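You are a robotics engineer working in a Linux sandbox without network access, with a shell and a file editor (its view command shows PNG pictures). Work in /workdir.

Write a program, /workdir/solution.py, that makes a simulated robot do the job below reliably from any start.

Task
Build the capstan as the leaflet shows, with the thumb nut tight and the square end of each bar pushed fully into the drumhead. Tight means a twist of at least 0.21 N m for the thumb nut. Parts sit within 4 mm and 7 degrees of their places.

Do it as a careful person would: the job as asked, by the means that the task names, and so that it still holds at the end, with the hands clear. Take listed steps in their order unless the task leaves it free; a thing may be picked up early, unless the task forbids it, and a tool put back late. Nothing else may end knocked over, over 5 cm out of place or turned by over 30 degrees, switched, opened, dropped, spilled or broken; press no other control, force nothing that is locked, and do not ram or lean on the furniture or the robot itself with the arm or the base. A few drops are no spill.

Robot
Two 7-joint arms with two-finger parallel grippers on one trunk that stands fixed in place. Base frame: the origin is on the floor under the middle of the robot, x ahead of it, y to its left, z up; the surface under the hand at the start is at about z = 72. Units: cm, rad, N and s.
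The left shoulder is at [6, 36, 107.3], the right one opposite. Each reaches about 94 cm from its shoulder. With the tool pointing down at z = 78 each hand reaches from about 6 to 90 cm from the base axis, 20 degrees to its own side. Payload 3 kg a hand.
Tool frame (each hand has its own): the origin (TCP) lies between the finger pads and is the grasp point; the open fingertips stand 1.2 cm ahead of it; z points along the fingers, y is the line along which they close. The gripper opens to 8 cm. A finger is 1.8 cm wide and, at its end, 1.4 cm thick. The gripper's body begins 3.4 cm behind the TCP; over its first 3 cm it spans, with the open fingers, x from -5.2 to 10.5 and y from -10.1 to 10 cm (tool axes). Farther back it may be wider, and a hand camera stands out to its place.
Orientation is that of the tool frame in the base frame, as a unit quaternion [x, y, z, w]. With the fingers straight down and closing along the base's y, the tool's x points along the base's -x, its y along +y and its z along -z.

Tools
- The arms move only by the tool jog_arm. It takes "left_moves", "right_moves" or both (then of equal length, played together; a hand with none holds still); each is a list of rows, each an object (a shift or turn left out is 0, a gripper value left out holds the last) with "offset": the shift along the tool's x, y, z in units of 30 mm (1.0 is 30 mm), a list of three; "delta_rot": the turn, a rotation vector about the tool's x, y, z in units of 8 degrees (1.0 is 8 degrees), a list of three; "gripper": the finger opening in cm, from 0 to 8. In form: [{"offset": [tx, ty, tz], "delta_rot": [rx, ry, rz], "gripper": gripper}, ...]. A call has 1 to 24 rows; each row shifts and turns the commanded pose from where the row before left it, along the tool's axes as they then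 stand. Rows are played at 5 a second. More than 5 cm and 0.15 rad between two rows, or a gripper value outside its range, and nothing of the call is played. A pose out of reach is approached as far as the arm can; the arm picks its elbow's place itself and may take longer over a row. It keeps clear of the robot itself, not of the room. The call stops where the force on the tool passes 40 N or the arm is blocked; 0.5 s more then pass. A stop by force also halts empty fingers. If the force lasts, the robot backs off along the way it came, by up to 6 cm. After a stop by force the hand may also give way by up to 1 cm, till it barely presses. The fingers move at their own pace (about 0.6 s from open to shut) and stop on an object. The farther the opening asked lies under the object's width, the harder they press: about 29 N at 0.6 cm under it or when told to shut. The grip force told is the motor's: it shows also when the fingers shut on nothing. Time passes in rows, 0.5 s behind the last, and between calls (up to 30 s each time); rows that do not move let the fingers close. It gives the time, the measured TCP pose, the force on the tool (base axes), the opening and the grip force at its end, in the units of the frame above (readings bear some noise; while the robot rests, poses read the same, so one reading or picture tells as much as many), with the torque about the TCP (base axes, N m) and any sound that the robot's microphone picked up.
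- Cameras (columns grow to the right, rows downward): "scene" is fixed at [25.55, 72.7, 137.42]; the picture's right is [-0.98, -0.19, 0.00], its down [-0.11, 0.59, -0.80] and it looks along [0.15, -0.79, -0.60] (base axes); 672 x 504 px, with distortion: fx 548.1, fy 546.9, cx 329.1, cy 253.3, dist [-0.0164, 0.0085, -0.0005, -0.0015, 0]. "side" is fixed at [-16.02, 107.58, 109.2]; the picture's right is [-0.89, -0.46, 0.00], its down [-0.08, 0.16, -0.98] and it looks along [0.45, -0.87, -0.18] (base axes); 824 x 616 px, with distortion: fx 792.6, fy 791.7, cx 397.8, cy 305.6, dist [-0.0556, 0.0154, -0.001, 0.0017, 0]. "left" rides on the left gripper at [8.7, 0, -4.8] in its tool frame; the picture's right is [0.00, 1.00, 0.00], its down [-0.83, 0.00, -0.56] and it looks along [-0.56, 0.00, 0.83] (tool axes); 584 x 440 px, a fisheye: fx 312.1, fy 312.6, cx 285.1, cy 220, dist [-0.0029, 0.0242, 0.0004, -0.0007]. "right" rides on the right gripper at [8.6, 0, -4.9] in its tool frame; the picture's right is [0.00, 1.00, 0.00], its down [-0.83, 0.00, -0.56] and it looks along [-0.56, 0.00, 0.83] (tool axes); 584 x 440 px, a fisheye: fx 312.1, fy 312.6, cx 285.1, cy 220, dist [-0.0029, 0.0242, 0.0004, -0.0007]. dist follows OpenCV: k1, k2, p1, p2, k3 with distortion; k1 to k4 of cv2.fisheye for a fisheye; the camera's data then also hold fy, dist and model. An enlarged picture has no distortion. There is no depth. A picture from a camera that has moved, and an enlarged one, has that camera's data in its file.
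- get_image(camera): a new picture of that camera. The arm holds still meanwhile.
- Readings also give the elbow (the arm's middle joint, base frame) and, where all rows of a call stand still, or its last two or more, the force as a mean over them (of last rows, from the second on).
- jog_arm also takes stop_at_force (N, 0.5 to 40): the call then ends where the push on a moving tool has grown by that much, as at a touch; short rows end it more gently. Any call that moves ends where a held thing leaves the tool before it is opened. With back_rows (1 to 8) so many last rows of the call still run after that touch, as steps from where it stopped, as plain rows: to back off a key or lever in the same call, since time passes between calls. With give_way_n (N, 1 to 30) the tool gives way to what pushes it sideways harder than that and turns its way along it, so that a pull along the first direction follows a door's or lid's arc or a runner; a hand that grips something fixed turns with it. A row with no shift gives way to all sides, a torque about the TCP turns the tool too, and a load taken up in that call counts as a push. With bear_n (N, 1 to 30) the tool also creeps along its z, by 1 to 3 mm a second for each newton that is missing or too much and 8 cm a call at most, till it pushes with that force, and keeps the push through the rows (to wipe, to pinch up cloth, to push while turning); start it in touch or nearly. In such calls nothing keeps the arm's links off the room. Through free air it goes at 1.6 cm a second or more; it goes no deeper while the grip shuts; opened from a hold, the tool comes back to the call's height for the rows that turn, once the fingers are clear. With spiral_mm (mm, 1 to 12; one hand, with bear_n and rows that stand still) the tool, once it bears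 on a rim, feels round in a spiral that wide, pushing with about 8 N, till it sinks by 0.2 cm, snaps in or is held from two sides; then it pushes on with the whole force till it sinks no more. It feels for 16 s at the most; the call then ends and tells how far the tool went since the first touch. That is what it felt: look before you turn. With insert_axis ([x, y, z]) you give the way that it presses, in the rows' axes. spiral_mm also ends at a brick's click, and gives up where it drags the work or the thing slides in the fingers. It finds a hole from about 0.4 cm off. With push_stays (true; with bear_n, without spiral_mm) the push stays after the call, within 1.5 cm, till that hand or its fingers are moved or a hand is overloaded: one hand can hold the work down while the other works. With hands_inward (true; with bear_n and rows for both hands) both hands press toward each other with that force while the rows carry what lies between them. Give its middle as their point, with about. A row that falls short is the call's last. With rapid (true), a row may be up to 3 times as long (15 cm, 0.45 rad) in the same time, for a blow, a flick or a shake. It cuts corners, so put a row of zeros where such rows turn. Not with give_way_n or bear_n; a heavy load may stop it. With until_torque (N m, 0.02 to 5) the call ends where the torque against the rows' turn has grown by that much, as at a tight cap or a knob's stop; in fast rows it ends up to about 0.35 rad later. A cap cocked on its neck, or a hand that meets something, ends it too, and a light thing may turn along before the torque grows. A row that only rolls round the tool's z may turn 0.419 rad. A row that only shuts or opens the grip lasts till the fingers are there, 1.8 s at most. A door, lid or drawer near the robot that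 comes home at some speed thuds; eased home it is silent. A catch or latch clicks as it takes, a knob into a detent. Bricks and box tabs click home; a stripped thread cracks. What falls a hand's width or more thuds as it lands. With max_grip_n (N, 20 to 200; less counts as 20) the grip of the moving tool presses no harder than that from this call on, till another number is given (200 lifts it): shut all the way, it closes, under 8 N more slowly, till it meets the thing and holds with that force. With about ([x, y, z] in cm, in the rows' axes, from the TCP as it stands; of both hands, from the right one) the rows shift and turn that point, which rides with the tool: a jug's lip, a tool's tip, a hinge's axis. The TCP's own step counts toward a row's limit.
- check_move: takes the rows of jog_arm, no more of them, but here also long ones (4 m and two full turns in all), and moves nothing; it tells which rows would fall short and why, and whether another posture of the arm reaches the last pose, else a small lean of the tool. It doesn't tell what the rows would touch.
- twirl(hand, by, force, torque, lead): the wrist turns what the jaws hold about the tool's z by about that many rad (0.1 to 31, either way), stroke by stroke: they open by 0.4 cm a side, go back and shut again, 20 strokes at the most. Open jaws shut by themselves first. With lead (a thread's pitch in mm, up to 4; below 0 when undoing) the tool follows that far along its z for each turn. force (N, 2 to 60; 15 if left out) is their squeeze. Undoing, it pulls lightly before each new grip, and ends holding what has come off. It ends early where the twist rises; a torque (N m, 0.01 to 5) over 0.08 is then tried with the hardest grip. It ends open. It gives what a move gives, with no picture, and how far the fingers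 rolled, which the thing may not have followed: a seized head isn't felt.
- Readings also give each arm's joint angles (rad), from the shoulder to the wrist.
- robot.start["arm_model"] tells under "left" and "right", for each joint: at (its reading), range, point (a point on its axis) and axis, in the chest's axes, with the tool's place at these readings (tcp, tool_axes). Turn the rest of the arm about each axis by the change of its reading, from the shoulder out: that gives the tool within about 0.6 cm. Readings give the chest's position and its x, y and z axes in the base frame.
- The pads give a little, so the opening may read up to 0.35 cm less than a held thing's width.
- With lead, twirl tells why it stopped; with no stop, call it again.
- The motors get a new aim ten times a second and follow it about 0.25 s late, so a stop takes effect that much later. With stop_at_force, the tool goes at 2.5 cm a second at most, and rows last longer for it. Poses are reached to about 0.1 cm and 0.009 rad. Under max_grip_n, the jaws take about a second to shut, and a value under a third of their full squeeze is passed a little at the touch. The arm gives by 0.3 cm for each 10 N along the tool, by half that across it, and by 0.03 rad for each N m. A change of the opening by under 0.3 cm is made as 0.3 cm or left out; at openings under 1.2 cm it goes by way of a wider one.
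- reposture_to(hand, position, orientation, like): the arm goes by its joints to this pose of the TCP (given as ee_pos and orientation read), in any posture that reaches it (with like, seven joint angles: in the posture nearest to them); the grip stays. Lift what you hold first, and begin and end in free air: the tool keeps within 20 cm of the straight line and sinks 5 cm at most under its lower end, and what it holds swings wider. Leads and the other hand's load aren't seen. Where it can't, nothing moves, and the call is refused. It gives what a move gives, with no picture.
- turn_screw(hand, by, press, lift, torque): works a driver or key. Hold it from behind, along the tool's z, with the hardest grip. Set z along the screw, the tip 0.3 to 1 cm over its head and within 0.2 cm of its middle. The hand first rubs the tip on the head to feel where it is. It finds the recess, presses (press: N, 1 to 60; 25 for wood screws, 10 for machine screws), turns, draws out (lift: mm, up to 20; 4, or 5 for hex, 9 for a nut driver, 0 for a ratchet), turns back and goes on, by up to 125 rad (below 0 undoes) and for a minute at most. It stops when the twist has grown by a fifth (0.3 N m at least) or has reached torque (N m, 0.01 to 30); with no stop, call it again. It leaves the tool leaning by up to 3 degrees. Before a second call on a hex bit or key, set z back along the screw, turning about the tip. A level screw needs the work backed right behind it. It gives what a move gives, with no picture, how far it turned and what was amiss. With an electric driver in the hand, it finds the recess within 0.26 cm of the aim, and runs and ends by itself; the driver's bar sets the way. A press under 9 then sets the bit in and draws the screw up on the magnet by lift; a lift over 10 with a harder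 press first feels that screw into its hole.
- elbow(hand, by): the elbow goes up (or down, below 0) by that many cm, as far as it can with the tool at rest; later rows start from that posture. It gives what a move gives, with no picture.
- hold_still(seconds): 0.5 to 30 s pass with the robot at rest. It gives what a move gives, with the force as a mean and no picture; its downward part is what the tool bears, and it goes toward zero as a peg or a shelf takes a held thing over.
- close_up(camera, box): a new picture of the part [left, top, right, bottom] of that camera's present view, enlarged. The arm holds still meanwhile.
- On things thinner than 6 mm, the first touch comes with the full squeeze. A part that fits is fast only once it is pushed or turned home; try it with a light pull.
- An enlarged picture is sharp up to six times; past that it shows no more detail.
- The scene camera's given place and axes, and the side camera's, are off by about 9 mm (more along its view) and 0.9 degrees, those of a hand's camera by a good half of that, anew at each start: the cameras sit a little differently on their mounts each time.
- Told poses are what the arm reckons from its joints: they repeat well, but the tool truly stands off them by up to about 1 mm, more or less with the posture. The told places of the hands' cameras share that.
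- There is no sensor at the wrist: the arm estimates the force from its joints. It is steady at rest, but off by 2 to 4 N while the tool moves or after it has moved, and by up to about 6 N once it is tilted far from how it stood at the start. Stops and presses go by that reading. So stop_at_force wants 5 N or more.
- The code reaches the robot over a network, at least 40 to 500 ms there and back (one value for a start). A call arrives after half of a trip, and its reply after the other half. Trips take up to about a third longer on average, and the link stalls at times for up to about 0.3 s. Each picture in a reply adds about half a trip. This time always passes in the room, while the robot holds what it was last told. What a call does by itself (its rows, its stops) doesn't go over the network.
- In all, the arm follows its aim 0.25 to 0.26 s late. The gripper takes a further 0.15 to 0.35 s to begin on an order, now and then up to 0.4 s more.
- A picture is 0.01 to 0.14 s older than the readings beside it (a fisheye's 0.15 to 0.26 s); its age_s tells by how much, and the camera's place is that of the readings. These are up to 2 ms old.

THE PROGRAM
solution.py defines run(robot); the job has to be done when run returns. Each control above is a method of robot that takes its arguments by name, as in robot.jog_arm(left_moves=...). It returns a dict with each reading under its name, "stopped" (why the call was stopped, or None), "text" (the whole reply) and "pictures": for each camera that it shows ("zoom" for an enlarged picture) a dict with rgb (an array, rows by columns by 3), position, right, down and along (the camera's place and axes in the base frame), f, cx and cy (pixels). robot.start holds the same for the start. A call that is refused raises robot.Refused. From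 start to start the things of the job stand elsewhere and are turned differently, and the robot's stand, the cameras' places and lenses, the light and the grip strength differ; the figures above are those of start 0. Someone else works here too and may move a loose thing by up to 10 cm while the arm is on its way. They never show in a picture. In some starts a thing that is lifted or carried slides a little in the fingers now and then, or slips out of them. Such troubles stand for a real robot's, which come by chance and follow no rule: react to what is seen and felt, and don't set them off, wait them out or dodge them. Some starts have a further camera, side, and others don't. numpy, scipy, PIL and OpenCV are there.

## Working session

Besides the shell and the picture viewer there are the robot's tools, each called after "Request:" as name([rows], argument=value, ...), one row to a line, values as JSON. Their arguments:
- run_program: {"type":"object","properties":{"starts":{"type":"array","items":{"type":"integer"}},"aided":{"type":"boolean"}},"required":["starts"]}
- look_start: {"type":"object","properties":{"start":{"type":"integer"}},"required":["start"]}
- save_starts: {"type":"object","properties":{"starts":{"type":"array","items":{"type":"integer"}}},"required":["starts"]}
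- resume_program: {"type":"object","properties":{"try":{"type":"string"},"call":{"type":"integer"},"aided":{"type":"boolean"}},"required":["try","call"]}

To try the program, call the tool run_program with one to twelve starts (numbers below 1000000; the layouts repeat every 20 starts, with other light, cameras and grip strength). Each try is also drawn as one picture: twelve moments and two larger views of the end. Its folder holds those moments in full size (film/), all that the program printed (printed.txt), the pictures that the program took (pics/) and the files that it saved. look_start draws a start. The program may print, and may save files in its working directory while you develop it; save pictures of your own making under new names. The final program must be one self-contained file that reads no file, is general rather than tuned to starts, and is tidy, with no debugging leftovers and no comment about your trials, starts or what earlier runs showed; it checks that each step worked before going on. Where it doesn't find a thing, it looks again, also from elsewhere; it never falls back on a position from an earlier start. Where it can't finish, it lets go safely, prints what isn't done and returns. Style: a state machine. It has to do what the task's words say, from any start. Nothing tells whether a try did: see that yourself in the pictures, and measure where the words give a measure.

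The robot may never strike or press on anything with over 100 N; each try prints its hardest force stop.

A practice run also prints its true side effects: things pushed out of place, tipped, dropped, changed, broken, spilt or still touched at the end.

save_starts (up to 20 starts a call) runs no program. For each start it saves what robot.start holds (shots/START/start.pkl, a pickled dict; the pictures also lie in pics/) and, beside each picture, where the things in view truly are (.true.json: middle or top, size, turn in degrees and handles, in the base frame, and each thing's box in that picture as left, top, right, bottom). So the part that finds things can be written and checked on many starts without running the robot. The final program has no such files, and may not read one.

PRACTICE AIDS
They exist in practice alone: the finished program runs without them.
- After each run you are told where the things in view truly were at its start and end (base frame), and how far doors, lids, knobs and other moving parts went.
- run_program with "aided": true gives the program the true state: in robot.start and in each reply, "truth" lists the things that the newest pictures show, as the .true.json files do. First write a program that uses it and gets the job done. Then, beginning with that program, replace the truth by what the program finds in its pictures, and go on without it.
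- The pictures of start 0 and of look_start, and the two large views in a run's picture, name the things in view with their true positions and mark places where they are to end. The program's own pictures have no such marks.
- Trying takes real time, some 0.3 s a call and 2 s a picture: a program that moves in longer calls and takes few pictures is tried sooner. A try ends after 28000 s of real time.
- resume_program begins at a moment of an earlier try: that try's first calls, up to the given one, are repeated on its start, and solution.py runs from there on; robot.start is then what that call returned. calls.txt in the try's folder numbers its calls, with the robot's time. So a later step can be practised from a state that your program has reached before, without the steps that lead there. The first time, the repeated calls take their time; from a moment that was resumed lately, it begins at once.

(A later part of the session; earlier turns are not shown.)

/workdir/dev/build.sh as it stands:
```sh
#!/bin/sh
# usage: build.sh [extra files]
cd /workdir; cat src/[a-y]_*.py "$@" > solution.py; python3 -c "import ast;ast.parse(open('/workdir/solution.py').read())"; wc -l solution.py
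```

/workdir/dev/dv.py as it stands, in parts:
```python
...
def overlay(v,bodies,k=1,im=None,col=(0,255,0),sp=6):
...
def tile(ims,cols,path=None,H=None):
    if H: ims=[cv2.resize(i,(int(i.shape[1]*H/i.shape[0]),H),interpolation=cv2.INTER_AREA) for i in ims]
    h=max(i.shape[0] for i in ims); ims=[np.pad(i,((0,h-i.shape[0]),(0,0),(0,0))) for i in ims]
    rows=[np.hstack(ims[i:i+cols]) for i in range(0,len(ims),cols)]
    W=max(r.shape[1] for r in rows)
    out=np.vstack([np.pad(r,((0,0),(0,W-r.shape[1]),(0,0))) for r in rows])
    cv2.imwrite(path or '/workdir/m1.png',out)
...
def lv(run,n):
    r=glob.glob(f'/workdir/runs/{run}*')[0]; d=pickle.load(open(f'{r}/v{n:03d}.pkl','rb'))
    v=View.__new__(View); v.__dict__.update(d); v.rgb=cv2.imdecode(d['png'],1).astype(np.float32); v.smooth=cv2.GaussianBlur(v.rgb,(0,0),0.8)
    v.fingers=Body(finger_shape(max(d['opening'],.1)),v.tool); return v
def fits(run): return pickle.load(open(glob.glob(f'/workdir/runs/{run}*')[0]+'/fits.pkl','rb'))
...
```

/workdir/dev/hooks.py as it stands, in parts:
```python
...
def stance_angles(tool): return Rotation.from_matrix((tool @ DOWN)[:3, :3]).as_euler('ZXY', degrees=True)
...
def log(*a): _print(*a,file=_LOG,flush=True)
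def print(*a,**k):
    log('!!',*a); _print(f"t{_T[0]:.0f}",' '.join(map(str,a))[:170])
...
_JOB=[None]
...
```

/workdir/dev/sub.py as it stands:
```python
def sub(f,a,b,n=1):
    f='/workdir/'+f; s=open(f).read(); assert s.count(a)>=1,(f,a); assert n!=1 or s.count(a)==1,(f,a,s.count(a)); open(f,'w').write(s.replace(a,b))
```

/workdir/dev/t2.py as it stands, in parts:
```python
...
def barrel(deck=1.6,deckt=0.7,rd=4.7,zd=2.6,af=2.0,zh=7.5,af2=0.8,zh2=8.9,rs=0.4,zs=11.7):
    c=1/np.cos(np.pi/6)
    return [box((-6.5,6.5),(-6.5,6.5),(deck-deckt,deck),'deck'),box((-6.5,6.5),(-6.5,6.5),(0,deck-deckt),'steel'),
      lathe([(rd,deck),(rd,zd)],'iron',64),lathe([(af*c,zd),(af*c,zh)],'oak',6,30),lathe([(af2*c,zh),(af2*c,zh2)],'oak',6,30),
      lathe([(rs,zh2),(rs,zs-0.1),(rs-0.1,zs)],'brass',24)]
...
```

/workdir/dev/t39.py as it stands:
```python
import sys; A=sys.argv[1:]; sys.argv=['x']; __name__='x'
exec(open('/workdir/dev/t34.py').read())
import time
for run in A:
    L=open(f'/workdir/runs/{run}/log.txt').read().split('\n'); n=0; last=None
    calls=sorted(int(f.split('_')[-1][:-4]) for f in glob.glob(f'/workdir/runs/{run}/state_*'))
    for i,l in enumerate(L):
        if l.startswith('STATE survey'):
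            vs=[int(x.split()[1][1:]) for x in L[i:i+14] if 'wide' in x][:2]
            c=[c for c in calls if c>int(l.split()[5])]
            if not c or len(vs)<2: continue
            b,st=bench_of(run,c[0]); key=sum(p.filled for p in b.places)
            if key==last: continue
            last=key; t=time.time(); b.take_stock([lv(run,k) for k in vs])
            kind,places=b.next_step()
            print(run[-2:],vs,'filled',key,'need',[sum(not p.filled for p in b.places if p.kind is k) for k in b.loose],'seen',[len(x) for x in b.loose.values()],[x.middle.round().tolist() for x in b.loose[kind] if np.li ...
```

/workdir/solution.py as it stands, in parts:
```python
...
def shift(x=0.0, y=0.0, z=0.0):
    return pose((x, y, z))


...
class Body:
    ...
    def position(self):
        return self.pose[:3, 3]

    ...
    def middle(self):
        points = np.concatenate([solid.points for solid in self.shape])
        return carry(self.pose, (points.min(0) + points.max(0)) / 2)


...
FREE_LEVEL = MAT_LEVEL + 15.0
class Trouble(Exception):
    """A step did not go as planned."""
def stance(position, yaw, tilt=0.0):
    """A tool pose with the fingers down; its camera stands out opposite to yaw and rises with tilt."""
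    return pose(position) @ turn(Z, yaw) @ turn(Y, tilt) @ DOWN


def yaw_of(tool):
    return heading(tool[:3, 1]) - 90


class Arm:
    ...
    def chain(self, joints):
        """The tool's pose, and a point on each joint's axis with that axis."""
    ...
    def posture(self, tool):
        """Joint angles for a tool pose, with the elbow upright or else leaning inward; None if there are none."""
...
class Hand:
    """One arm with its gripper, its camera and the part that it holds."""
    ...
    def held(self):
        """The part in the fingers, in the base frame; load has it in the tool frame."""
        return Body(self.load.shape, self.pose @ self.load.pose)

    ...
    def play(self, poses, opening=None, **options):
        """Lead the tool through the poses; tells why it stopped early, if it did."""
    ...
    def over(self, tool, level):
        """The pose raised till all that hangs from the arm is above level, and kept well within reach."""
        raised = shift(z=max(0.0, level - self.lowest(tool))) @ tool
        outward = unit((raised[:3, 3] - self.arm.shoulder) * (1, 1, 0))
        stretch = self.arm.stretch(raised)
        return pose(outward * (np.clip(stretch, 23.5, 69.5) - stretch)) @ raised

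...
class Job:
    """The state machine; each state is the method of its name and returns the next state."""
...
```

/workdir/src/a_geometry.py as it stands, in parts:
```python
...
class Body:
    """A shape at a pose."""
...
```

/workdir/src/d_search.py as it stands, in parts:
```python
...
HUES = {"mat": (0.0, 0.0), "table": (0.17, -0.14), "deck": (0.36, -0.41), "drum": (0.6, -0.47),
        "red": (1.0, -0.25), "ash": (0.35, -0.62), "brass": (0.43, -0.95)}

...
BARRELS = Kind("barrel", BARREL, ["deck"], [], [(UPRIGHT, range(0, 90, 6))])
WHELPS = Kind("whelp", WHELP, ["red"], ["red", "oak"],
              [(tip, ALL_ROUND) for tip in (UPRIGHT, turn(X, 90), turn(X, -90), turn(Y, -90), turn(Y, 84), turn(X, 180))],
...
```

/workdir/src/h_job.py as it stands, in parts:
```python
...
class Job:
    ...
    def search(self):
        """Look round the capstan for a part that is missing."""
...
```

View /workdir/m1.png

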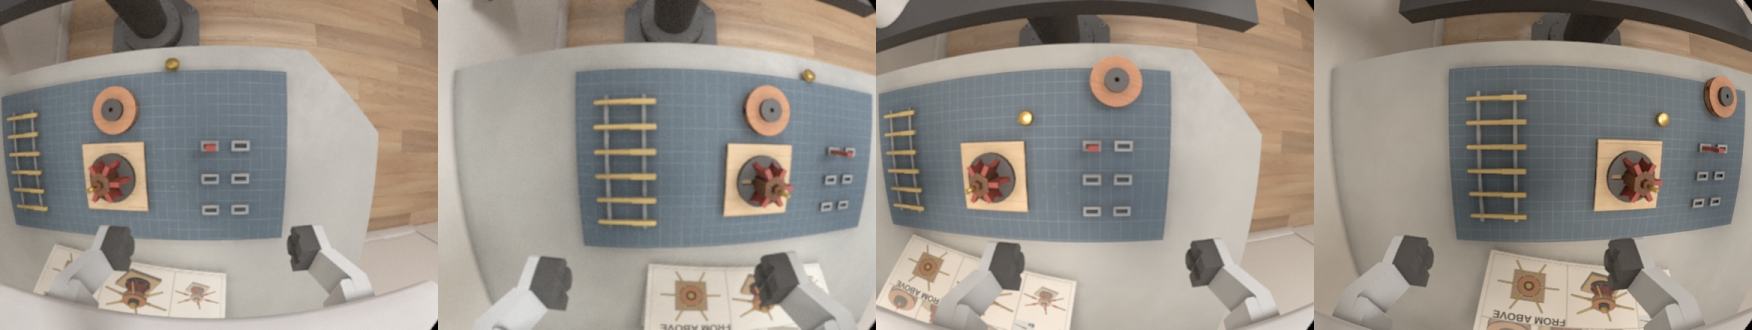

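```bash
cd /workdir; python3 - <<'E'
exec(open('/workdir/dev/sub.py').read())
d='src/d_search.py'
sub(d,'''"red": (1.0, -0.25), ''','''"red": (1.0, -0.25), "faint red": (0.62, -0.15), ''')
sub(d,'WHELP, ["red"], ["red", "oak"]','WHELP, ["red", "faint red"], ["red", "oak"]')
E
cat > dev/drops.py <<'E'

# ---- development: let go of parts on the way, to practise the recovery ----
_RNG=[None]; _PLAN=[]; _CARRIED={}
_carry=Job.carry; _jinit=Job.__init__
def _jinit2(self,robot):
    _jinit(self,robot); r=_RNG[0]=np.random.default_rng(int(np.asarray(robot.start['pictures']['left']['rgb'],float).sum())%100000)
    _PLAN[:]=[('whelp',int(r.integers(1,7))),[('bar',int(r.integers(1,7))),('bar',int(r.integers(1,7))),('thumb nut',1),('drumhead',1)][r.integers(4)]]
    if _PLAN[1][0]!='bar': _PLAN.append(('bar',int(r.integers(2,7))))
    log('PLAN',_PLAN)
Job.__init__=_jinit2
_travel=Hand.travel; _ARMED=[0]
def _travel2(self,goal,opening=None):
    if _ARMED[0] and self.load:
        _ARMED[0]=0; r=_RNG[0]; a=self.over(self.aim,FREE_LEVEL); u=min(1,r.uniform(0.35,1.25))
        j=self.arm.posture(a),self.arm.posture(goal); mid=self.arm.chain(j[0]+u*(j[1]-j[0]))[0]
        tilt=stance_angles(goal)[2]
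        _travel(self,self.over(stance(a[:3,3]+u*(goal-a)[:3,3],yaw_of(mid),tilt),FREE_LEVEL))
        print('FORCED DROP',_JOB[0].place.name,self.held.middle.round(1),'barrel',_JOB[0].bench.barrel.position.round(1))
        load,self.load=self.load,None; self.play([self.aim,shift(*r.uniform(-2,2,2))@self.aim,shift(*r.uniform(-2,2,2))@self.aim],self.opening+1.5)
        raise Trouble('forced slip')
    _travel(self,goal,opening)
Hand.travel=_travel2
def _carry2(self):
    k=self.place.kind.name; _CARRIED[k]=_CARRIED.get(k,0)+1; _ARMED[0]=(k,_CARRIED[k]) in _PLAN
    return _carry(self)
Job.carry=_carry2
E
(python3 dev/t39.py 031_start{25,29,31} > /tmp/a.txt & python3 dev/t39.py 031_start{20,24,28} > /tmp/b.txt; wait); cat /tmp/a.txt /tmp/b.txt | grep "filled [0-5] " | cut -c1-110; dev/build.sh dev/hooks.py dev/drops.py; python3 -m pyflakes solution.py 2>&1 | head
```

```text
25 [15, 16] filled 0 need [1, 6, 6, 1] seen [1, 6, 6, 1] [] 3.5s
25 [57, 58] filled 5 need [1, 1, 6, 1] seen [1, 1, 6, 1] [] 2.1s
29 [15, 16] filled 0 need [1, 6, 6, 1] seen [1, 6, 6, 2] [] 3.7s
29 [72, 73] filled 4 need [1, 2, 6, 1] seen [1, 2, 6, 1] [] 2.8s
29 [88, 89] filled 5 need [1, 1, 6, 1] seen [1, 1, 6, 1] [] 2.3s
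29 [144, 145] filled 1 need [1, 5, 6, 1] seen [1, 3, 6, 1] [[62.0, -11.0, 76.0], [57.0, -12.0, 76.0]] 3.7s
29 [152, 153] filled 0 need [1, 6, 6, 1] seen [1, 4, 6, 0] [[62.0, -11.0, 76.0], [57.0, -8.0, 76.0], [57.0, -1
31 [15, 16] filled 0 need [1, 6, 6, 1] seen [1, 6, 6, 1] [] 3.7s
31 [57, 58] filled 5 need [1, 1, 6, 1] seen [1, 1, 6, 1] [] 2.5s
20 [15, 16] filled 0 need [1, 6, 6, 1] seen [1, 6, 6, 1] [] 3.4s
24 [15, 16] filled 0 need [1, 6, 6, 1] seen [1, 6, 6, 1] [] 4.0s
24 [28, 29] filled 1 need [1, 5, 6, 1] seen [0, 5, 6, 1] [] 3.1s
24 [54, 55] filled 4 need [1, 2, 6, 1] seen [1, 2, 6, 1] [] 2.9s
24 [64, 65] filled 5 need [1, 1, 6, 1] seen [1, 1, 6, 1] [] 2.4s
28 [15, 16] filled 0 need [1, 6, 6, 1] seen [1, 6, 6, 1] [] 3.8s
2115 solution.py
python3.13: No module named pyflakes
```

Request:
run_program(starts=[40,41,42,43,44,46])

```text
start 40: the program ran to its end; ended at 372 s after 229 calls; force stops 0; side effects: none; picture: runs/032_start40/film.png
truly, at the start (base frame, cm): capstan whelp middle [55.5, 18.5, 75.8], turned -90.0 degrees; capstan whelp middle [55.5, 24.0, 75.8], turned -90.0 degrees; capstan whelp middle [49.5, 18.5, 75.8], turned -90.0 degrees; capstan whelp middle [49.5, 24.0, 75.8], turned -90.0 degrees; capstan whelp middle [43.5, 18.5, 75.8], turned -90.0 degrees; capstan whelp middle [43.5, 24.0, 75.8], turned -90.0 degrees; drumhead middle [31.8, 3.1, 74.5], turned 87.0 degrees; capstan bar middle [56.5, -24.0, 74.1], turned -90.0 degrees; capstan bar middle [52.3, -24.0, 74.1], turned -90.0 degrees; capstan bar middle [48.1, -24.0, 74.1], turned -90.0 degrees; capstan bar middle [43.9, -24.0, 74.1], turned -90.0 degrees; capstan bar middle [39.7, -24.0, 74.1], turned -90.0 degrees; capstan bar middle [35.5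, -24.0, 74.1], turned -90.0 degrees; thumb nut middle [39.1, 31.1, 73.8], turned -21.0 degrees; capstan barrel middle [49.0, 0.0, 78.7], turned -90.0 degrees; capstan leaflet middle [78.0, -4.0, 85.3], turned -81.0 degrees
truly, at the end (base frame, cm): capstan whelp middle [49.0, 2.9, 77.4], turned 90.0 degrees; capstan whelp middle [55.5, 24.0, 75.8], turned -90.0 degrees; capstan whelp middle [46.5, 1.5, 77.4], turned 150.0 degrees; capstan whelp middle [51.5, -1.5, 77.4], turned -30.0 degrees; capstan whelp middle [49.0, -2.9, 77.4], turned -90.0 degrees; capstan whelp middle [33.9, 16.5, 73.3], turned -30.0 degrees; drumhead middle [31.8, 3.1, 74.5], turned 87.0 degrees; capstan bar middle [56.5, -24.0, 74.1], turned -90.0 degrees; capstan bar middle [52.3, -24.0, 74.1], turned -90.0 degrees; capstan bar middle [48.1, -24.0, 74.1], turned -90.0 degrees; capstan bar middle [43.9, -24.0, 74.1], turned -90.0 degrees; capstan bar middle [39.7, -24.0, 74.1], turned -90.0 degrees; capstan bar middle [35.5, -24.0, 74.1], turned -90.0 degrees; thumb nut middle [39.1, 31.1, 73.8], turned -21.0 degrees
t259 FORCED DROP whelp 3 [45.7 -1.9 90.8] barrel [49.1 -0.  72.9]
t261 CARRY: forced slip
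t349 GRASP: the right hand falls short of its goal
t351 RECOVER: the right hand falls short of its goal
t353 RECOVER: the right hand falls short of its goal
t355 RECOVER: the right hand falls short of its goal
t357 RECOVER: the right hand falls short of its goal
t358 RECOVER: the right hand falls short of its goal
t360 RECOVER: the right hand falls short of its goal
t362 RECOVER: the right hand falls short of its goal
t364 RECOVER: the right hand falls short of its goal
t366 RECOVER: the right hand falls short of its goal
t367 RECOVER: the right hand falls short of its goal
t372 Not done: whelp 3, whelp 6, drumhead, thumb nut, bar 1, bar 2, bar 3, bar 4, bar 5, bar 6

start 41: the program ran to its end; ended at 1601 s after 857 calls; force stops 0; side effects: none; picture: runs/032_start41/film.png
truly, at the start (base frame, cm): capstan whelp middle [65.5, 23.5, 75.8], turned -90.0 degrees; capstan whelp middle [65.5, 29.0, 75.8], turned -90.0 degrees; capstan whelp middle [59.5, 23.5, 75.8], turned -90.0 degrees; capstan whelp middle [59.5, 29.0, 75.8], turned -90.0 degrees; capstan whelp middle [53.5, 23.5, 75.8], turned -90.0 degrees; capstan whelp middle [53.5, 29.0, 75.8], turned -90.0 degrees; drumhead middle [43.9, 13.9, 74.5], turned 53.0 degrees; capstan bar middle [66.5, -19.0, 74.1], turned -90.0 degrees; capstan bar middle [62.3, -19.0, 74.1], turned -90.0 degrees; capstan bar middle [58.1, -19.0, 74.1], turned -90.0 degrees; capstan bar middle [53.9, -19.0, 74.1], turned -90.0 degrees; capstan bar middle [49.7, -19.0, 74.1], turned -90.0 degrees; capstan bar middle [45.5, -19.0, 74.1], turned -90.0 degrees; thumb nut middle [53.3, 15.0, 73.8], turned -27.0 degrees; capstan barrel middle [59.0, 5.0, 78.7], turned -90.0 degrees; capstan board middle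 [56.0, 5.0, 72.9], turned -90.0 degrees
truly, at the end (base frame, cm): capstan whelp middle [56.4, 3.6, 77.4], turned -150.0 degrees; capstan whelp middle [61.4, 3.6, 77.4], turned -30.0 degrees; capstan whelp middle [61.4, 6.5, 77.4], turned 30.0 degrees; capstan whelp middle [56.4, 6.5, 77.4], turned 150.0 degrees; capstan whelp middle [58.9, 2.2, 77.4], turned -90.0 degrees; capstan whelp middle [58.9, 7.9, 77.4], turned 90.0 degrees; drumhead middle [58.9, 5.1, 82.1], turned 90.0 degrees; capstan bar middle [68.0, -2.7, 73.3], turned -5.0 degrees; capstan bar middle [59.0, 12.3, 81.6], turned 90.0 degrees; capstan bar middle [52.6, 1.5, 81.6], turned -151.0 degrees; capstan bar middle [65.1, 1.4, 81.6], turned -30.0 degrees; capstan bar middle [60.2, -7.8, 73.3], turned -175.0 degrees; capstan bar middle [52.7, 8.7, 81.6], turned 150.0 degrees; thumb nut middle [58.9, 5.1, 84.7], turned -11.0 degrees
t124 FORCED DROP whelp 4 [57.1  9.  90.8] barrel [59.   5.1 72.9]
t126 CARRY: forced slip
t258 SEAT_WHELP: the part has slipped out of the left hand
t876 FORCED DROP bar 6 [69.  -0.1 88.7] barrel [59.   5.  72.9]
t877 CARRY: forced slip
t916 GRASP: the bar cannot be taken as it lies
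t1020 PUSH_BAR: the bar does not go in
t1026 RECOVER: the part has slipped out of the right hand
t1051 GRASP: the bar is no longer where it was
t1147 GRASP: the bar cannot be taken as it lies
t1177 GRASP: the bar cannot be taken as it lies
t1209 GRASP: the bar cannot be taken as it lies
t1237 GRASP: the bar cannot be taken as it lies
t1271 GRASP: the bar cannot be taken as it lies
t1360 GRASP: the bar cannot be taken as it lies
t1394 GRASP: the bar cannot be taken as it lies
t1423 GRASP: the bar cannot be taken as it lies
t1456 GRASP: the bar cannot be taken as it lies
t1484 GRASP: the bar cannot be taken as it lies
t1563 GRASP: the bar cannot be taken as it lies
t1593 GRASP: the bar cannot be taken as it lies
t1600 Not done: bar 4, bar 6

start 42: the program ran to its end; ended at 1040 s after 491 calls; force stops 0; side effects: none; picture: runs/032_start42/film.png
truly, at the start (base frame, cm): capstan whelp middle [70.5, 18.5, 75.8], turned -90.0 degrees; capstan whelp middle [70.5, 24.0, 75.8], turned -90.0 degrees; capstan whelp middle [64.5, 18.5, 75.8], turned -90.0 degrees; capstan whelp middle [64.5, 24.0, 75.8], turned -90.0 degrees; capstan whelp middle [58.5, 18.5, 75.8], turned -90.0 degrees; capstan whelp middle [58.5, 24.0, 75.8], turned -90.0 degrees; drumhead middle [51.0, 22.5, 74.5], turned -90.0 degrees; capstan bar middle [71.5, -24.0, 74.1], turned -90.0 degrees; capstan bar middle [67.3, -24.0, 74.1], turned -90.0 degrees; capstan bar middle [63.1, -24.0, 74.1], turned -90.0 degrees; capstan bar middle [58.9, -24.0, 74.1], turned -90.0 degrees; capstan bar middle [54.7, -24.0, 74.1], turned -90.0 degrees; capstan bar middle [50.5, -24.0, 74.1], turned -90.0 degrees; thumb nut middle [62.5, 37.7, 72.9], turned 112.0 degrees; capstan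 barrel middle [64.0, 0.0, 78.7], turned -90.0 degrees; capstan board middle [61.0, 0.0, 72.9], turned -90.0 degrees
truly, at the end (base frame, cm): capstan whelp middle [66.4, -1.5, 77.4], turned -30.0 degrees; capstan whelp middle [64.0, 2.9, 77.4], turned 90.0 degrees; capstan whelp middle [63.9, -2.9, 77.4], turned -90.0 degrees; capstan whelp middle [61.5, 1.4, 77.4], turned 150.0 degrees; capstan whelp middle [61.5, -1.5, 77.4], turned -150.0 degrees; capstan whelp middle [66.5, 1.4, 77.4], turned 30.0 degrees; drumhead middle [63.9, 0.0, 82.1], turned -90.0 degrees; capstan bar middle [64.0, 7.2, 81.6], turned 90.0 degrees; capstan bar middle [70.2, 3.5, 81.6], turned 30.0 degrees; capstan bar middle [70.2, -3.7, 81.6], turned -30.0 degrees; capstan bar middle [63.9, -7.2, 81.6], turned -90.0 degrees; capstan bar middle [57.7, 3.6, 81.6], turned 149.0 degrees; capstan bar middle [57.7, -3.6, 81.6], turned -150.0 degrees; thumb nut middle [64.0, 0.0, 84.7], turned 20.0 degrees
t89 FORCED DROP whelp 4 [64.  -4.  90.8] barrel [64.  -0.1 72.9]
t90 CARRY: forced slip
t956 FORCED DROP bar 3 [ 53.8 -13.2  88.7] barrel [63.9 -0.  72.9]
t957 CARRY: forced slip

start 43: the program ran to its end; ended at 1201 s after 682 calls; force stops 0; side effects: none; picture: runs/032_start43/film.png
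truly, at the start (base frame, cm): capstan whelp middle [60.5, 23.5, 75.8], turned -90.0 degrees; capstan whelp middle [60.5, 29.0, 75.8], turned -90.0 degrees; capstan whelp middle [54.5, 23.5, 75.8], turned -90.0 degrees; capstan whelp middle [54.5, 29.0, 75.8], turned -90.0 degrees; capstan whelp middle [48.5, 23.5, 75.8], turned -90.0 degrees; capstan whelp middle [48.5, 29.0, 75.8], turned -90.0 degrees; drumhead middle [35.8, 27.2, 74.5], turned 41.0 degrees; capstan bar middle [61.5, -19.0, 74.1], turned -90.0 degrees; capstan bar middle [57.3, -19.0, 74.1], turned -90.0 degrees; capstan bar middle [53.1, -19.0, 74.1], turned -90.0 degrees; capstan bar middle [48.9, -19.0, 74.1], turned -90.0 degrees; capstan bar middle [44.7, -19.0, 74.1], turned -90.0 degrees; capstan bar middle [40.5, -19.0, 74.1], turned -90.0 degrees; thumb nut middle [42.7, 17.5, 73.8], turned 128.0 degrees; capstan barrel middle [54.0, 5.0, 78.7], turned -90.0 degrees; capstan leaflet middle [79.3, 4.8, 85.3], turned -91.0 degrees
truly, at the end (base frame, cm): capstan whelp middle [56.5, 6.5, 77.4], turned 30.0 degrees; capstan whelp middle [56.5, 3.6, 77.4], turned -30.0 degrees; capstan whelp middle [51.5, 6.5, 77.4], turned 150.0 degrees; capstan whelp middle [51.5, 3.6, 77.4], turned -150.0 degrees; capstan whelp middle [54.0, 2.1, 77.4], turned -90.0 degrees; capstan whelp middle [54.0, 8.0, 77.4], turned 90.0 degrees; drumhead middle [59.9, -4.5, 74.7], turned 27.0 degrees; capstan bar middle [61.5, -19.0, 74.1], turned -90.0 degrees; capstan bar middle [57.3, -19.0, 74.1], turned -90.0 degrees; capstan bar middle [53.1, -19.0, 74.1], turned -90.0 degrees; capstan bar middle [48.9, -19.0, 74.1], turned -90.0 degrees; capstan bar middle [44.7, -19.0, 74.1], turned -90.0 degrees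; capstan bar middle [40.5, -19.0, 74.1], turned -90.0 degrees; thumb nut middle [42.7, 17.5, 73.8], turned 128.0 degrees
t158 FORCED DROP whelp 3 [48.7  1.5 90.8] barrel [54.   5.  72.9]
t159 CARRY: forced slip
t190 GRASP: the whelp cannot be taken as it lies
t250 CARRY: the part has slipped out of the left hand
t477 CARRY: the part has slipped out of the left hand
t806 FORCED DROP drumhead [57.5 -1.1 89.6] barrel [54.   5.1 72.9]
t807 CARRY: forced slip
t841 GRASP: the drumhead cannot be taken as it lies
t877 GRASP: the drumhead cannot be taken as it lies
t912 GRASP: the drumhead cannot be taken as it lies
t948 GRASP: the drumhead cannot be taken as it lies
t983 GRASP: the drumhead cannot be taken as it lies
t1019 GRASP: the drumhead cannot be taken as it lies
t1052 GRASP: the drumhead cannot be taken as it lies
t1089 GRASP: the drumhead cannot be taken as it lies
t1121 GRASP: the drumhead cannot be taken as it lies
t1157 GRASP: the drumhead cannot be taken as it lies
t1192 GRASP: the drumhead cannot be taken as it lies
t1201 Not done: drumhead, thumb nut, bar 1, bar 2, bar 3, bar 4, bar 5, bar 6

start 44: the program ran to its end; ended at 1036 s after 479 calls; force stops 0; side effects: none; picture: runs/032_start44/film.png
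truly, at the start (base frame, cm): capstan whelp middle [55.5, 18.5, 75.8], turned -90.0 degrees; capstan whelp middle [55.5, 24.0, 75.8], turned -90.0 degrees; capstan whelp middle [49.5, 18.5, 75.8], turned -90.0 degrees; capstan whelp middle [49.5, 24.0, 75.8], turned -90.0 degrees; capstan whelp middle [43.5, 18.5, 75.8], turned -90.0 degrees; capstan whelp middle [43.5, 24.0, 75.8], turned -90.0 degrees; drumhead middle [28.9, 3.1, 74.5], turned -72.0 degrees; capstan bar middle [56.5, -24.0, 74.1], turned -90.0 degrees; capstan bar middle [52.3, -24.0, 74.1], turned -90.0 degrees; capstan bar middle [48.1, -24.0, 74.1], turned -90.0 degrees; capstan bar middle [43.9, -24.0, 74.1], turned -90.0 degrees; capstan bar middle [39.7, -24.0, 74.1], turned -90.0 degrees; capstan bar middle [35.5, -24.0, 74.1], turned -90.0 degrees; thumb nut middle [42.4, 10.5, 73.8], turned 167.0 degrees; capstan barrel middle [49.0, 0.0, 78.7], turned -90.0 degrees; capstan board middle [46.0, 0.0, 72.9], turned -90.0 degrees
truly, at the end (base frame, cm): capstan whelp middle [51.6, -1.5, 77.4], turned -30.0 degrees; capstan whelp middle [51.5, 1.5, 77.4], turned 30.0 degrees; capstan whelp middle [49.0, -2.9, 77.4], turned -90.0 degrees; capstan whelp middle [46.5, -1.4, 77.4], turned -150.0 degrees; capstan whelp middle [46.5, 1.5, 77.4], turned 150.0 degrees; capstan whelp middle [49.0, 2.9, 77.4], turned 90.0 degrees; drumhead middle [39.8, -12.5, 74.5], turned -39.0 degrees; capstan bar middle [56.5, -24.0, 74.1], turned -90.0 degrees; capstan bar middle [52.3, -24.0, 74.1], turned -90.0 degrees; capstan bar middle [48.1, -24.0, 74.1], turned -90.0 degrees; capstan bar middle [43.9, -24.0, 74.1], turned -90.0 degrees; capstan bar middle [39.7, -24.0, 74.1], turned -90.0 degrees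; capstan bar middle [35.5, -24.0, 74.1], turned -90.0 degrees; thumb nut middle [42.4, 10.5, 73.8], turned 167.0 degrees
t221 FORCED DROP whelp 1 [51.8 10.2 90.8] barrel [48.9  0.1 72.9]
t223 CARRY: forced slip
t596 FORCED DROP drumhead [49.6 -2.2 89.7] barrel [48.9  0.  72.9]
t598 CARRY: forced slip
t635 GRASP: the drumhead cannot be taken as it lies
t677 GRASP: the drumhead cannot be taken as it lies
t712 GRASP: the drumhead cannot be taken as it lies
t750 GRASP: the drumhead cannot be taken as it lies
t788 GRASP: the drumhead cannot be taken as it lies
t832 GRASP: the drumhead cannot be taken as it lies
t868 GRASP: the drumhead cannot be taken as it lies
t913 GRASP: the drumhead cannot be taken as it lies
t948 GRASP: the drumhead cannot be taken as it lies
t990 GRASP: the drumhead cannot be taken as it lies
t1028 GRASP: the drumhead cannot be taken as it lies
t1036 Not done: drumhead, thumb nut, bar 1, bar 2, bar 3, bar 4, bar 5, bar 6

start 46: the program ran to its end; ended at 706 s after 387 calls; force stops 0; side effects: none; picture: runs/032_start46/film.png
truly, at the start (base frame, cm): capstan whelp middle [70.5, 23.5, 75.8], turned -90.0 degrees; capstan whelp middle [70.5, 29.0, 75.8], turned -90.0 degrees; capstan whelp middle [64.5, 23.5, 75.8], turned -90.0 degrees; capstan whelp middle [64.5, 29.0, 75.8], turned -90.0 degrees; capstan whelp middle [58.5, 23.5, 75.8], turned -90.0 degrees; capstan whelp middle [58.5, 29.0, 75.8], turned -90.0 degrees; drumhead middle [49.7, 18.2, 74.5], turned 158.0 degrees; capstan bar middle [71.5, -19.0, 74.1], turned -90.0 degrees; capstan bar middle [67.3, -19.0, 74.1], turned -90.0 degrees; capstan bar middle [63.1, -19.0, 74.1], turned -90.0 degrees; capstan bar middle [58.9, -19.0, 74.1], turned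 -90.0 degrees; capstan bar middle [54.7, -19.0, 74.1], turned -90.0 degrees; capstan bar middle [50.5, -19.0, 74.1], turned -90.0 degrees; thumb nut middle [43.0, 33.5, 72.9], turned 50.0 degrees; capstan barrel middle [64.0, 5.0, 78.7], turned -90.0 degrees; capstan board middle [61.0, 5.0, 72.9], turned -90.0 degrees
truly, at the end (base frame, cm): capstan whelp middle [64.0, 2.1, 77.4], turned -90.0 degrees; capstan whelp middle [58.5, 15.0, 73.8], turned 2.0 degrees; capstan whelp middle [66.5, 6.5, 77.4], turned 30.0 degrees; capstan whelp middle [61.5, 3.6, 77.4], turned -150.0 degrees; capstan whelp middle [66.6, 3.6, 77.4], turned -30.0 degrees; capstan whelp middle [64.0, 7.9, 77.4], turned 90.0 degrees; drumhead middle [49.7, 18.2, 74.5], turned 158.0 degrees; capstan bar middle [71.5, -19.0, 74.1], turned -90.0 degrees; capstan bar middle [67.3, -19.0, 74.1], turned -90.0 degrees; capstan bar middle [63.1, -19.0, 74.1], turned -90.0 degrees; capstan bar middle [58.9, -19.0, 74.1], turned -90.0 degrees; capstan bar middle [54.7, -19.0, 74.1], turned -90.0 degrees; capstan bar middle [50.5, -19.0, 74.1], turned -90.0 degrees; thumb nut middle [43.0, 33.5, 72.9], turned 50.0 degrees
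t302 FORCED DROP whelp 2 [63.4 13.  90.9] barrel [64.1  5.1 72.9]
t303 CARRY: forced slip
t335 GRASP: the whelp cannot be taken as it lies
t369 GRASP: the whelp cannot be taken as it lies
t407 GRASP: the whelp cannot be taken as it lies
t440 GRASP: the whelp cannot be taken as it lies
t479 GRASP: the whelp cannot be taken as it lies
t514 GRASP: the whelp cannot be taken as it lies
t551 GRASP: the whelp cannot be taken as it lies
t584 GRASP: the whelp cannot be taken as it lies
t622 GRASP: the whelp cannot be taken as it lies
t658 GRASP: the whelp cannot be taken as it lies
t698 GRASP: the whelp cannot be taken as it lies
t706 Not done: whelp 2, drumhead, thumb nut, bar 1, bar 2, bar 3, bar 4, bar 5, bar 6
```

```bash
cd /workdir; for s in 40 41 42 43 44 46; do echo == $s; grep "^STATE\|^!!\|located\|   move\|   rest" runs/032_start$s/log.txt | awk '/FORCED|slipped/{n=0} n<16 && /FORCED|slipped/,0{if(n<16)print; n++}' | grep -v "STATE choose\|STATE survey\|STATE recover\|forced slip\|STATE grasp" | sed 's/ call.*cpu [0-9]*//' | cut -c1-170 | head -22; done
```

```text
== 40
!! FORCED DROP whelp 3 [45.7 -1.9 90.8] barrel [49.1 -0.  72.9]
STATE inspect t 270.9 whelp 3 left 
STATE measure t 282.6 whelp 3 right [45.37 -4.81 75.05]
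   located WHELP [45.06 -4.94 74.95] yaw -141 up [-0.01 -1.   -0.  ]
   move ('right', np.float64(1.73), 5.8, array([ 0.84, -0.95,  2.9 ]), array([0., 0., 0.]), array([31.59, 14.54, 73.37]), array([ 0., -1.,  0.]))
STATE set_down t 308.6 whelp 3 right 
STATE measure t 322.5 whelp 3 right [33.99 16.55 73.31]
   located WHELP [33.91 16.53 73.32] yaw -30 up [ 0.01 -1.    0.  ]
   move ('right', np.float64(1.59), 1.67, array([ 0.84, -1.08,  5.3 ]), array([0., 0., 0.]), array([ 34.51, -10.55,  72.9 ]), array([0., 0., 1.]))
!! GRASP: the right hand falls short of its goal
== 41
!! FORCED DROP whelp 4 [57.1  9.  90.8] barrel [59.   5.1 72.9]
STATE inspect t 135.7 whelp 4 left 
STATE measure t 152.4 whelp 4 right [58.43  7.54 76.22]
   located WHELP [57.87  8.01 78.71] yaw -88 up [-0.  0.  1.]
STATE carry t 174.2 whelp 4 right 
STATE seat_whelp t 176.1 whelp 4 right 
STATE check t 187.4 whelp 4 right 
STATE measure t 193.3 whelp 3 left [58.63 10.04 75.8 ]
STATE measure t 195.9 whelp 3 left [65.6 23.7 75.8]
!! SEAT_WHELP: the part has slipped out of the left hand
STATE inspect t 268.6 whelp 2 left 
STATE measure t 285.0 whelp 2 right [56.3   6.   76.21]
   located WHELP [56.07  6.39 78.59] yaw 147 up [ 0.17 -0.1   0.98]
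   move ('right', np.float64(1.78), 0.8, array([1.03, 0.  , 6.16]), array([0., 0., 0.]), array([44.95, -5.99, 72.9 ]), array([0., 0., 1.]))
STATE set_down t 313.6 whelp 2 right 
STATE measure t 326.7 whelp 2 right [44.05 -6.48 75.81]
   located WHELP [44.03 -6.51 75.8 ] yaw -150 up [-0.  0.  1.]
STATE carry t 350.3 whelp 2 right 
STATE seat_whelp t 354.1 whelp 2 right 
STATE check t 365.2 whelp 2 right 
!! FORCED DROP bar 6 [69.  -0.1 88.7] barrel [59.   5.  72.9]
STATE inspect t 888.5 bar 6 right 
== 42
!! FORCED DROP whelp 4 [64.  -4.  90.8] barrel [64.  -0.1 72.9]
STATE inspect t 100.0 whelp 4 left 
STATE measure t 113.4 whelp 4 right [65.52 -1.26 76.17]
   located WHELP [65.18 -3.53 78.62] yaw -90 up [-0. -0.  1.]
STATE carry t 135.4 whelp 4 right 
STATE seat_whelp t 137.0 whelp 4 right 
STATE check t 148.6 whelp 4 right 
STATE measure t 150.0 whelp 5 right [66.51 -4.67 75.8 ]
STATE measure t 157.9 whelp 3 left [58.66 18.56 75.8 ]
!! FORCED DROP bar 3 [ 53.8 -13.2  88.7] barrel [63.9 -0.  72.9]
STATE inspect t 966.2 bar 3 right 
STATE measure t 976.9 bar 3 right [ 54.49 -13.    73.3 ]
   located BAR [ 54.37 -13.19  73.29] yaw -131 up [-0.01  0.    1.  ]
STATE carry t 1007.1 bar 3 left 
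STATE push_bar t 1009.1 bar 3 left 
STATE check t 1021.7 bar 3 left 
STATE inspect t 1023.1 bar 3 left 
STATE finish t 1035.2 bar 3 right 
== 43
!! FORCED DROP whelp 3 [48.7  1.5 90.8] barrel [54.   5.  72.9]
STATE inspect t 167.1 whelp 3 right 
STATE measure t 179.6 whelp 3 left [46.3   4.73 73.3 ]
   located WHELP [46.29  4.29 73.83] yaw -171 up [-0.71  0.7  -0.08]
   move None
!! GRASP: the whelp cannot be taken as it lies
STATE inspect t 210.7 whelp 3 left 
STATE measure t 223.1 whelp 5 left [60.67 23.53 75.8 ]
!! CARRY: the part has slipped out of the left hand
STATE inspect t 261.4 whelp 5 left 
STATE measure t 274.4 whelp 6 left [62.96 10.9  73.3 ]
   located WHELP [62.78 10.69 73.31] yaw -171 up [-0.01  1.    0.  ]
   move ('left', np.float64(2.85), 1.67, array([0.84, 1.08, 5.3 ]), array([0., 0., 0.]), array([39.85, -7.07, 72.9 ]), array([0., 0., 1.]))
STATE set_down t 304.5 whelp 6 left 
STATE measure t 323.7 whelp 6 left [38.98 -6.55 75.8 ]
   located WHELP [38.92 -6.52 75.8 ] yaw 150 up [ 0. -0.  1.]
STATE carry t 353.6 whelp 6 right 
STATE seat_whelp t 361.6 whelp 6 right 
STATE check t 372.4 whelp 6 right 
!! CARRY: the part has slipped out of the left hand
STATE inspect t 487.6 whelp 5 left 
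STATE measure t 499.2 whelp 5 left [64.34 16.01 73.3 ]
== 44
!! FORCED DROP whelp 1 [51.8 10.2 90.8] barrel [48.9  0.1 72.9]
STATE inspect t 234.4 whelp 1 left 
STATE measure t 254.0 whelp 5 right [51.19  9.93 75.8 ]
   located WHELP [51.16  9.95 75.8 ] yaw 167 up [-0.  0.  1.]
   move ('right', np.float64(0.94), 1.67, array([0.84, 0.  , 5.8 ]), array([0., 0., 0.]), array([34.51, 17.45, 72.9 ]), array([0., 0., 1.]))
STATE set_down t 285.0 whelp 5 right 
STATE measure t 301.2 whelp 5 right [34.   16.56 75.8 ]
   located WHELP [34.   16.56 75.8 ] yaw -120 up [-0. -0.  1.]
STATE carry t 327.4 whelp 5 right 
STATE seat_whelp t 333.0 whelp 5 right 
!! FORCED DROP drumhead [49.6 -2.2 89.7] barrel [48.9  0.  72.9]
STATE inspect t 609.0 drumhead left 
STATE measure t 627.3 drumhead right [ 39.75 -12.49  74.55]
   located DRUMHEAD [ 39.77 -12.48  74.55] yaw -1 up [ 0.  0. -1.]
   move None
!! GRASP: the drumhead cannot be taken as it lies
STATE inspect t 650.2 drumhead right 
STATE measure t 668.6 drumhead right [ 40.   -12.58  74.55]
== 46
!! FORCED DROP whelp 2 [63.4 13.  90.9] barrel [64.1  5.1 72.9]
STATE inspect t 312.0 whelp 2 left 
STATE measure t 324.6 whelp 2 left [58.46 15.07 74.26]
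   located WHELP [58.6  15.01 73.8 ] yaw 2 up [-0.99 -0.   -0.11]
   move None
!! GRASP: the whelp cannot be taken as it lies
STATE inspect t 346.5 whelp 2 left 
STATE measure t 358.7 whelp 2 left [58.79 14.94 73.98]
```

```bash
cd /workdir; cat > dev/t42.py <<'E'
exec(open('/workdir/dev/dv.py').read())
import re
def before(run,text,which=0):
    L=open(f'/workdir/runs/{run}/log.txt').read().split('\n'); i=[i for i,l in enumerate(L) if l.startswith('!!') and text in l][which]
    l=[x for x in L[:i] if 'locate fit#' in x][-1]; return fits(run)[int(re.search(r'fit#(\d+)',l)[1])]
if __name__=='__main__':
    ims=[]
    for run,text,w in (('032_start41','cannot be',0),('032_start41','cannot be',-1),('032_start41','cannot be',-2),('032_start43','whelp cannot',0),('032_start43','drumhead cannot',0),('032_start44','cannot be',0),('032_start46','cannot be',0),('032_start40','falls short',0)):
        name,vs,p0,p1,r=before(run,text,w); print(run,name,round(r,2),p1[:3,3],p1[2,:3])
        ims.append(overlay(lv(run,vs[0]),[Body(globals()[name],p1)],sp=9))
    tile(ims,4,H=400)
E
python3 dev/t42.py
```

```text
032_start41 BAR 0.89 [62.901 -2.207 73.321] [-0.004  0.005  1.   ]
032_start41 BAR 0.91 [62.895 -2.186 73.324] [-0.005  0.005  1.   ]
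032_start41 BAR 0.91 [65.431 -7.385 73.333] [-0.006 -0.02   1.   ]
032_start43 WHELP 0.65 [47.244  1.514 74.814] [-0.715  0.695 -0.076]
032_start43 DRUMHEAD 0.94 [59.921 -4.659 76.39 ] [-0.    -0.098 -0.995]
032_start44 DRUMHEAD 0.97 [ 39.769 -12.482  76.201] [ 0.  0. -1.]
032_start46 WHELP 1.0 [61.362 15.107 75.182] [-0.994 -0.001 -0.107]
032_start40 WHELP 0.94 [31.539 14.546 73.3  ] [ 0.01  -1.     0.003]
```

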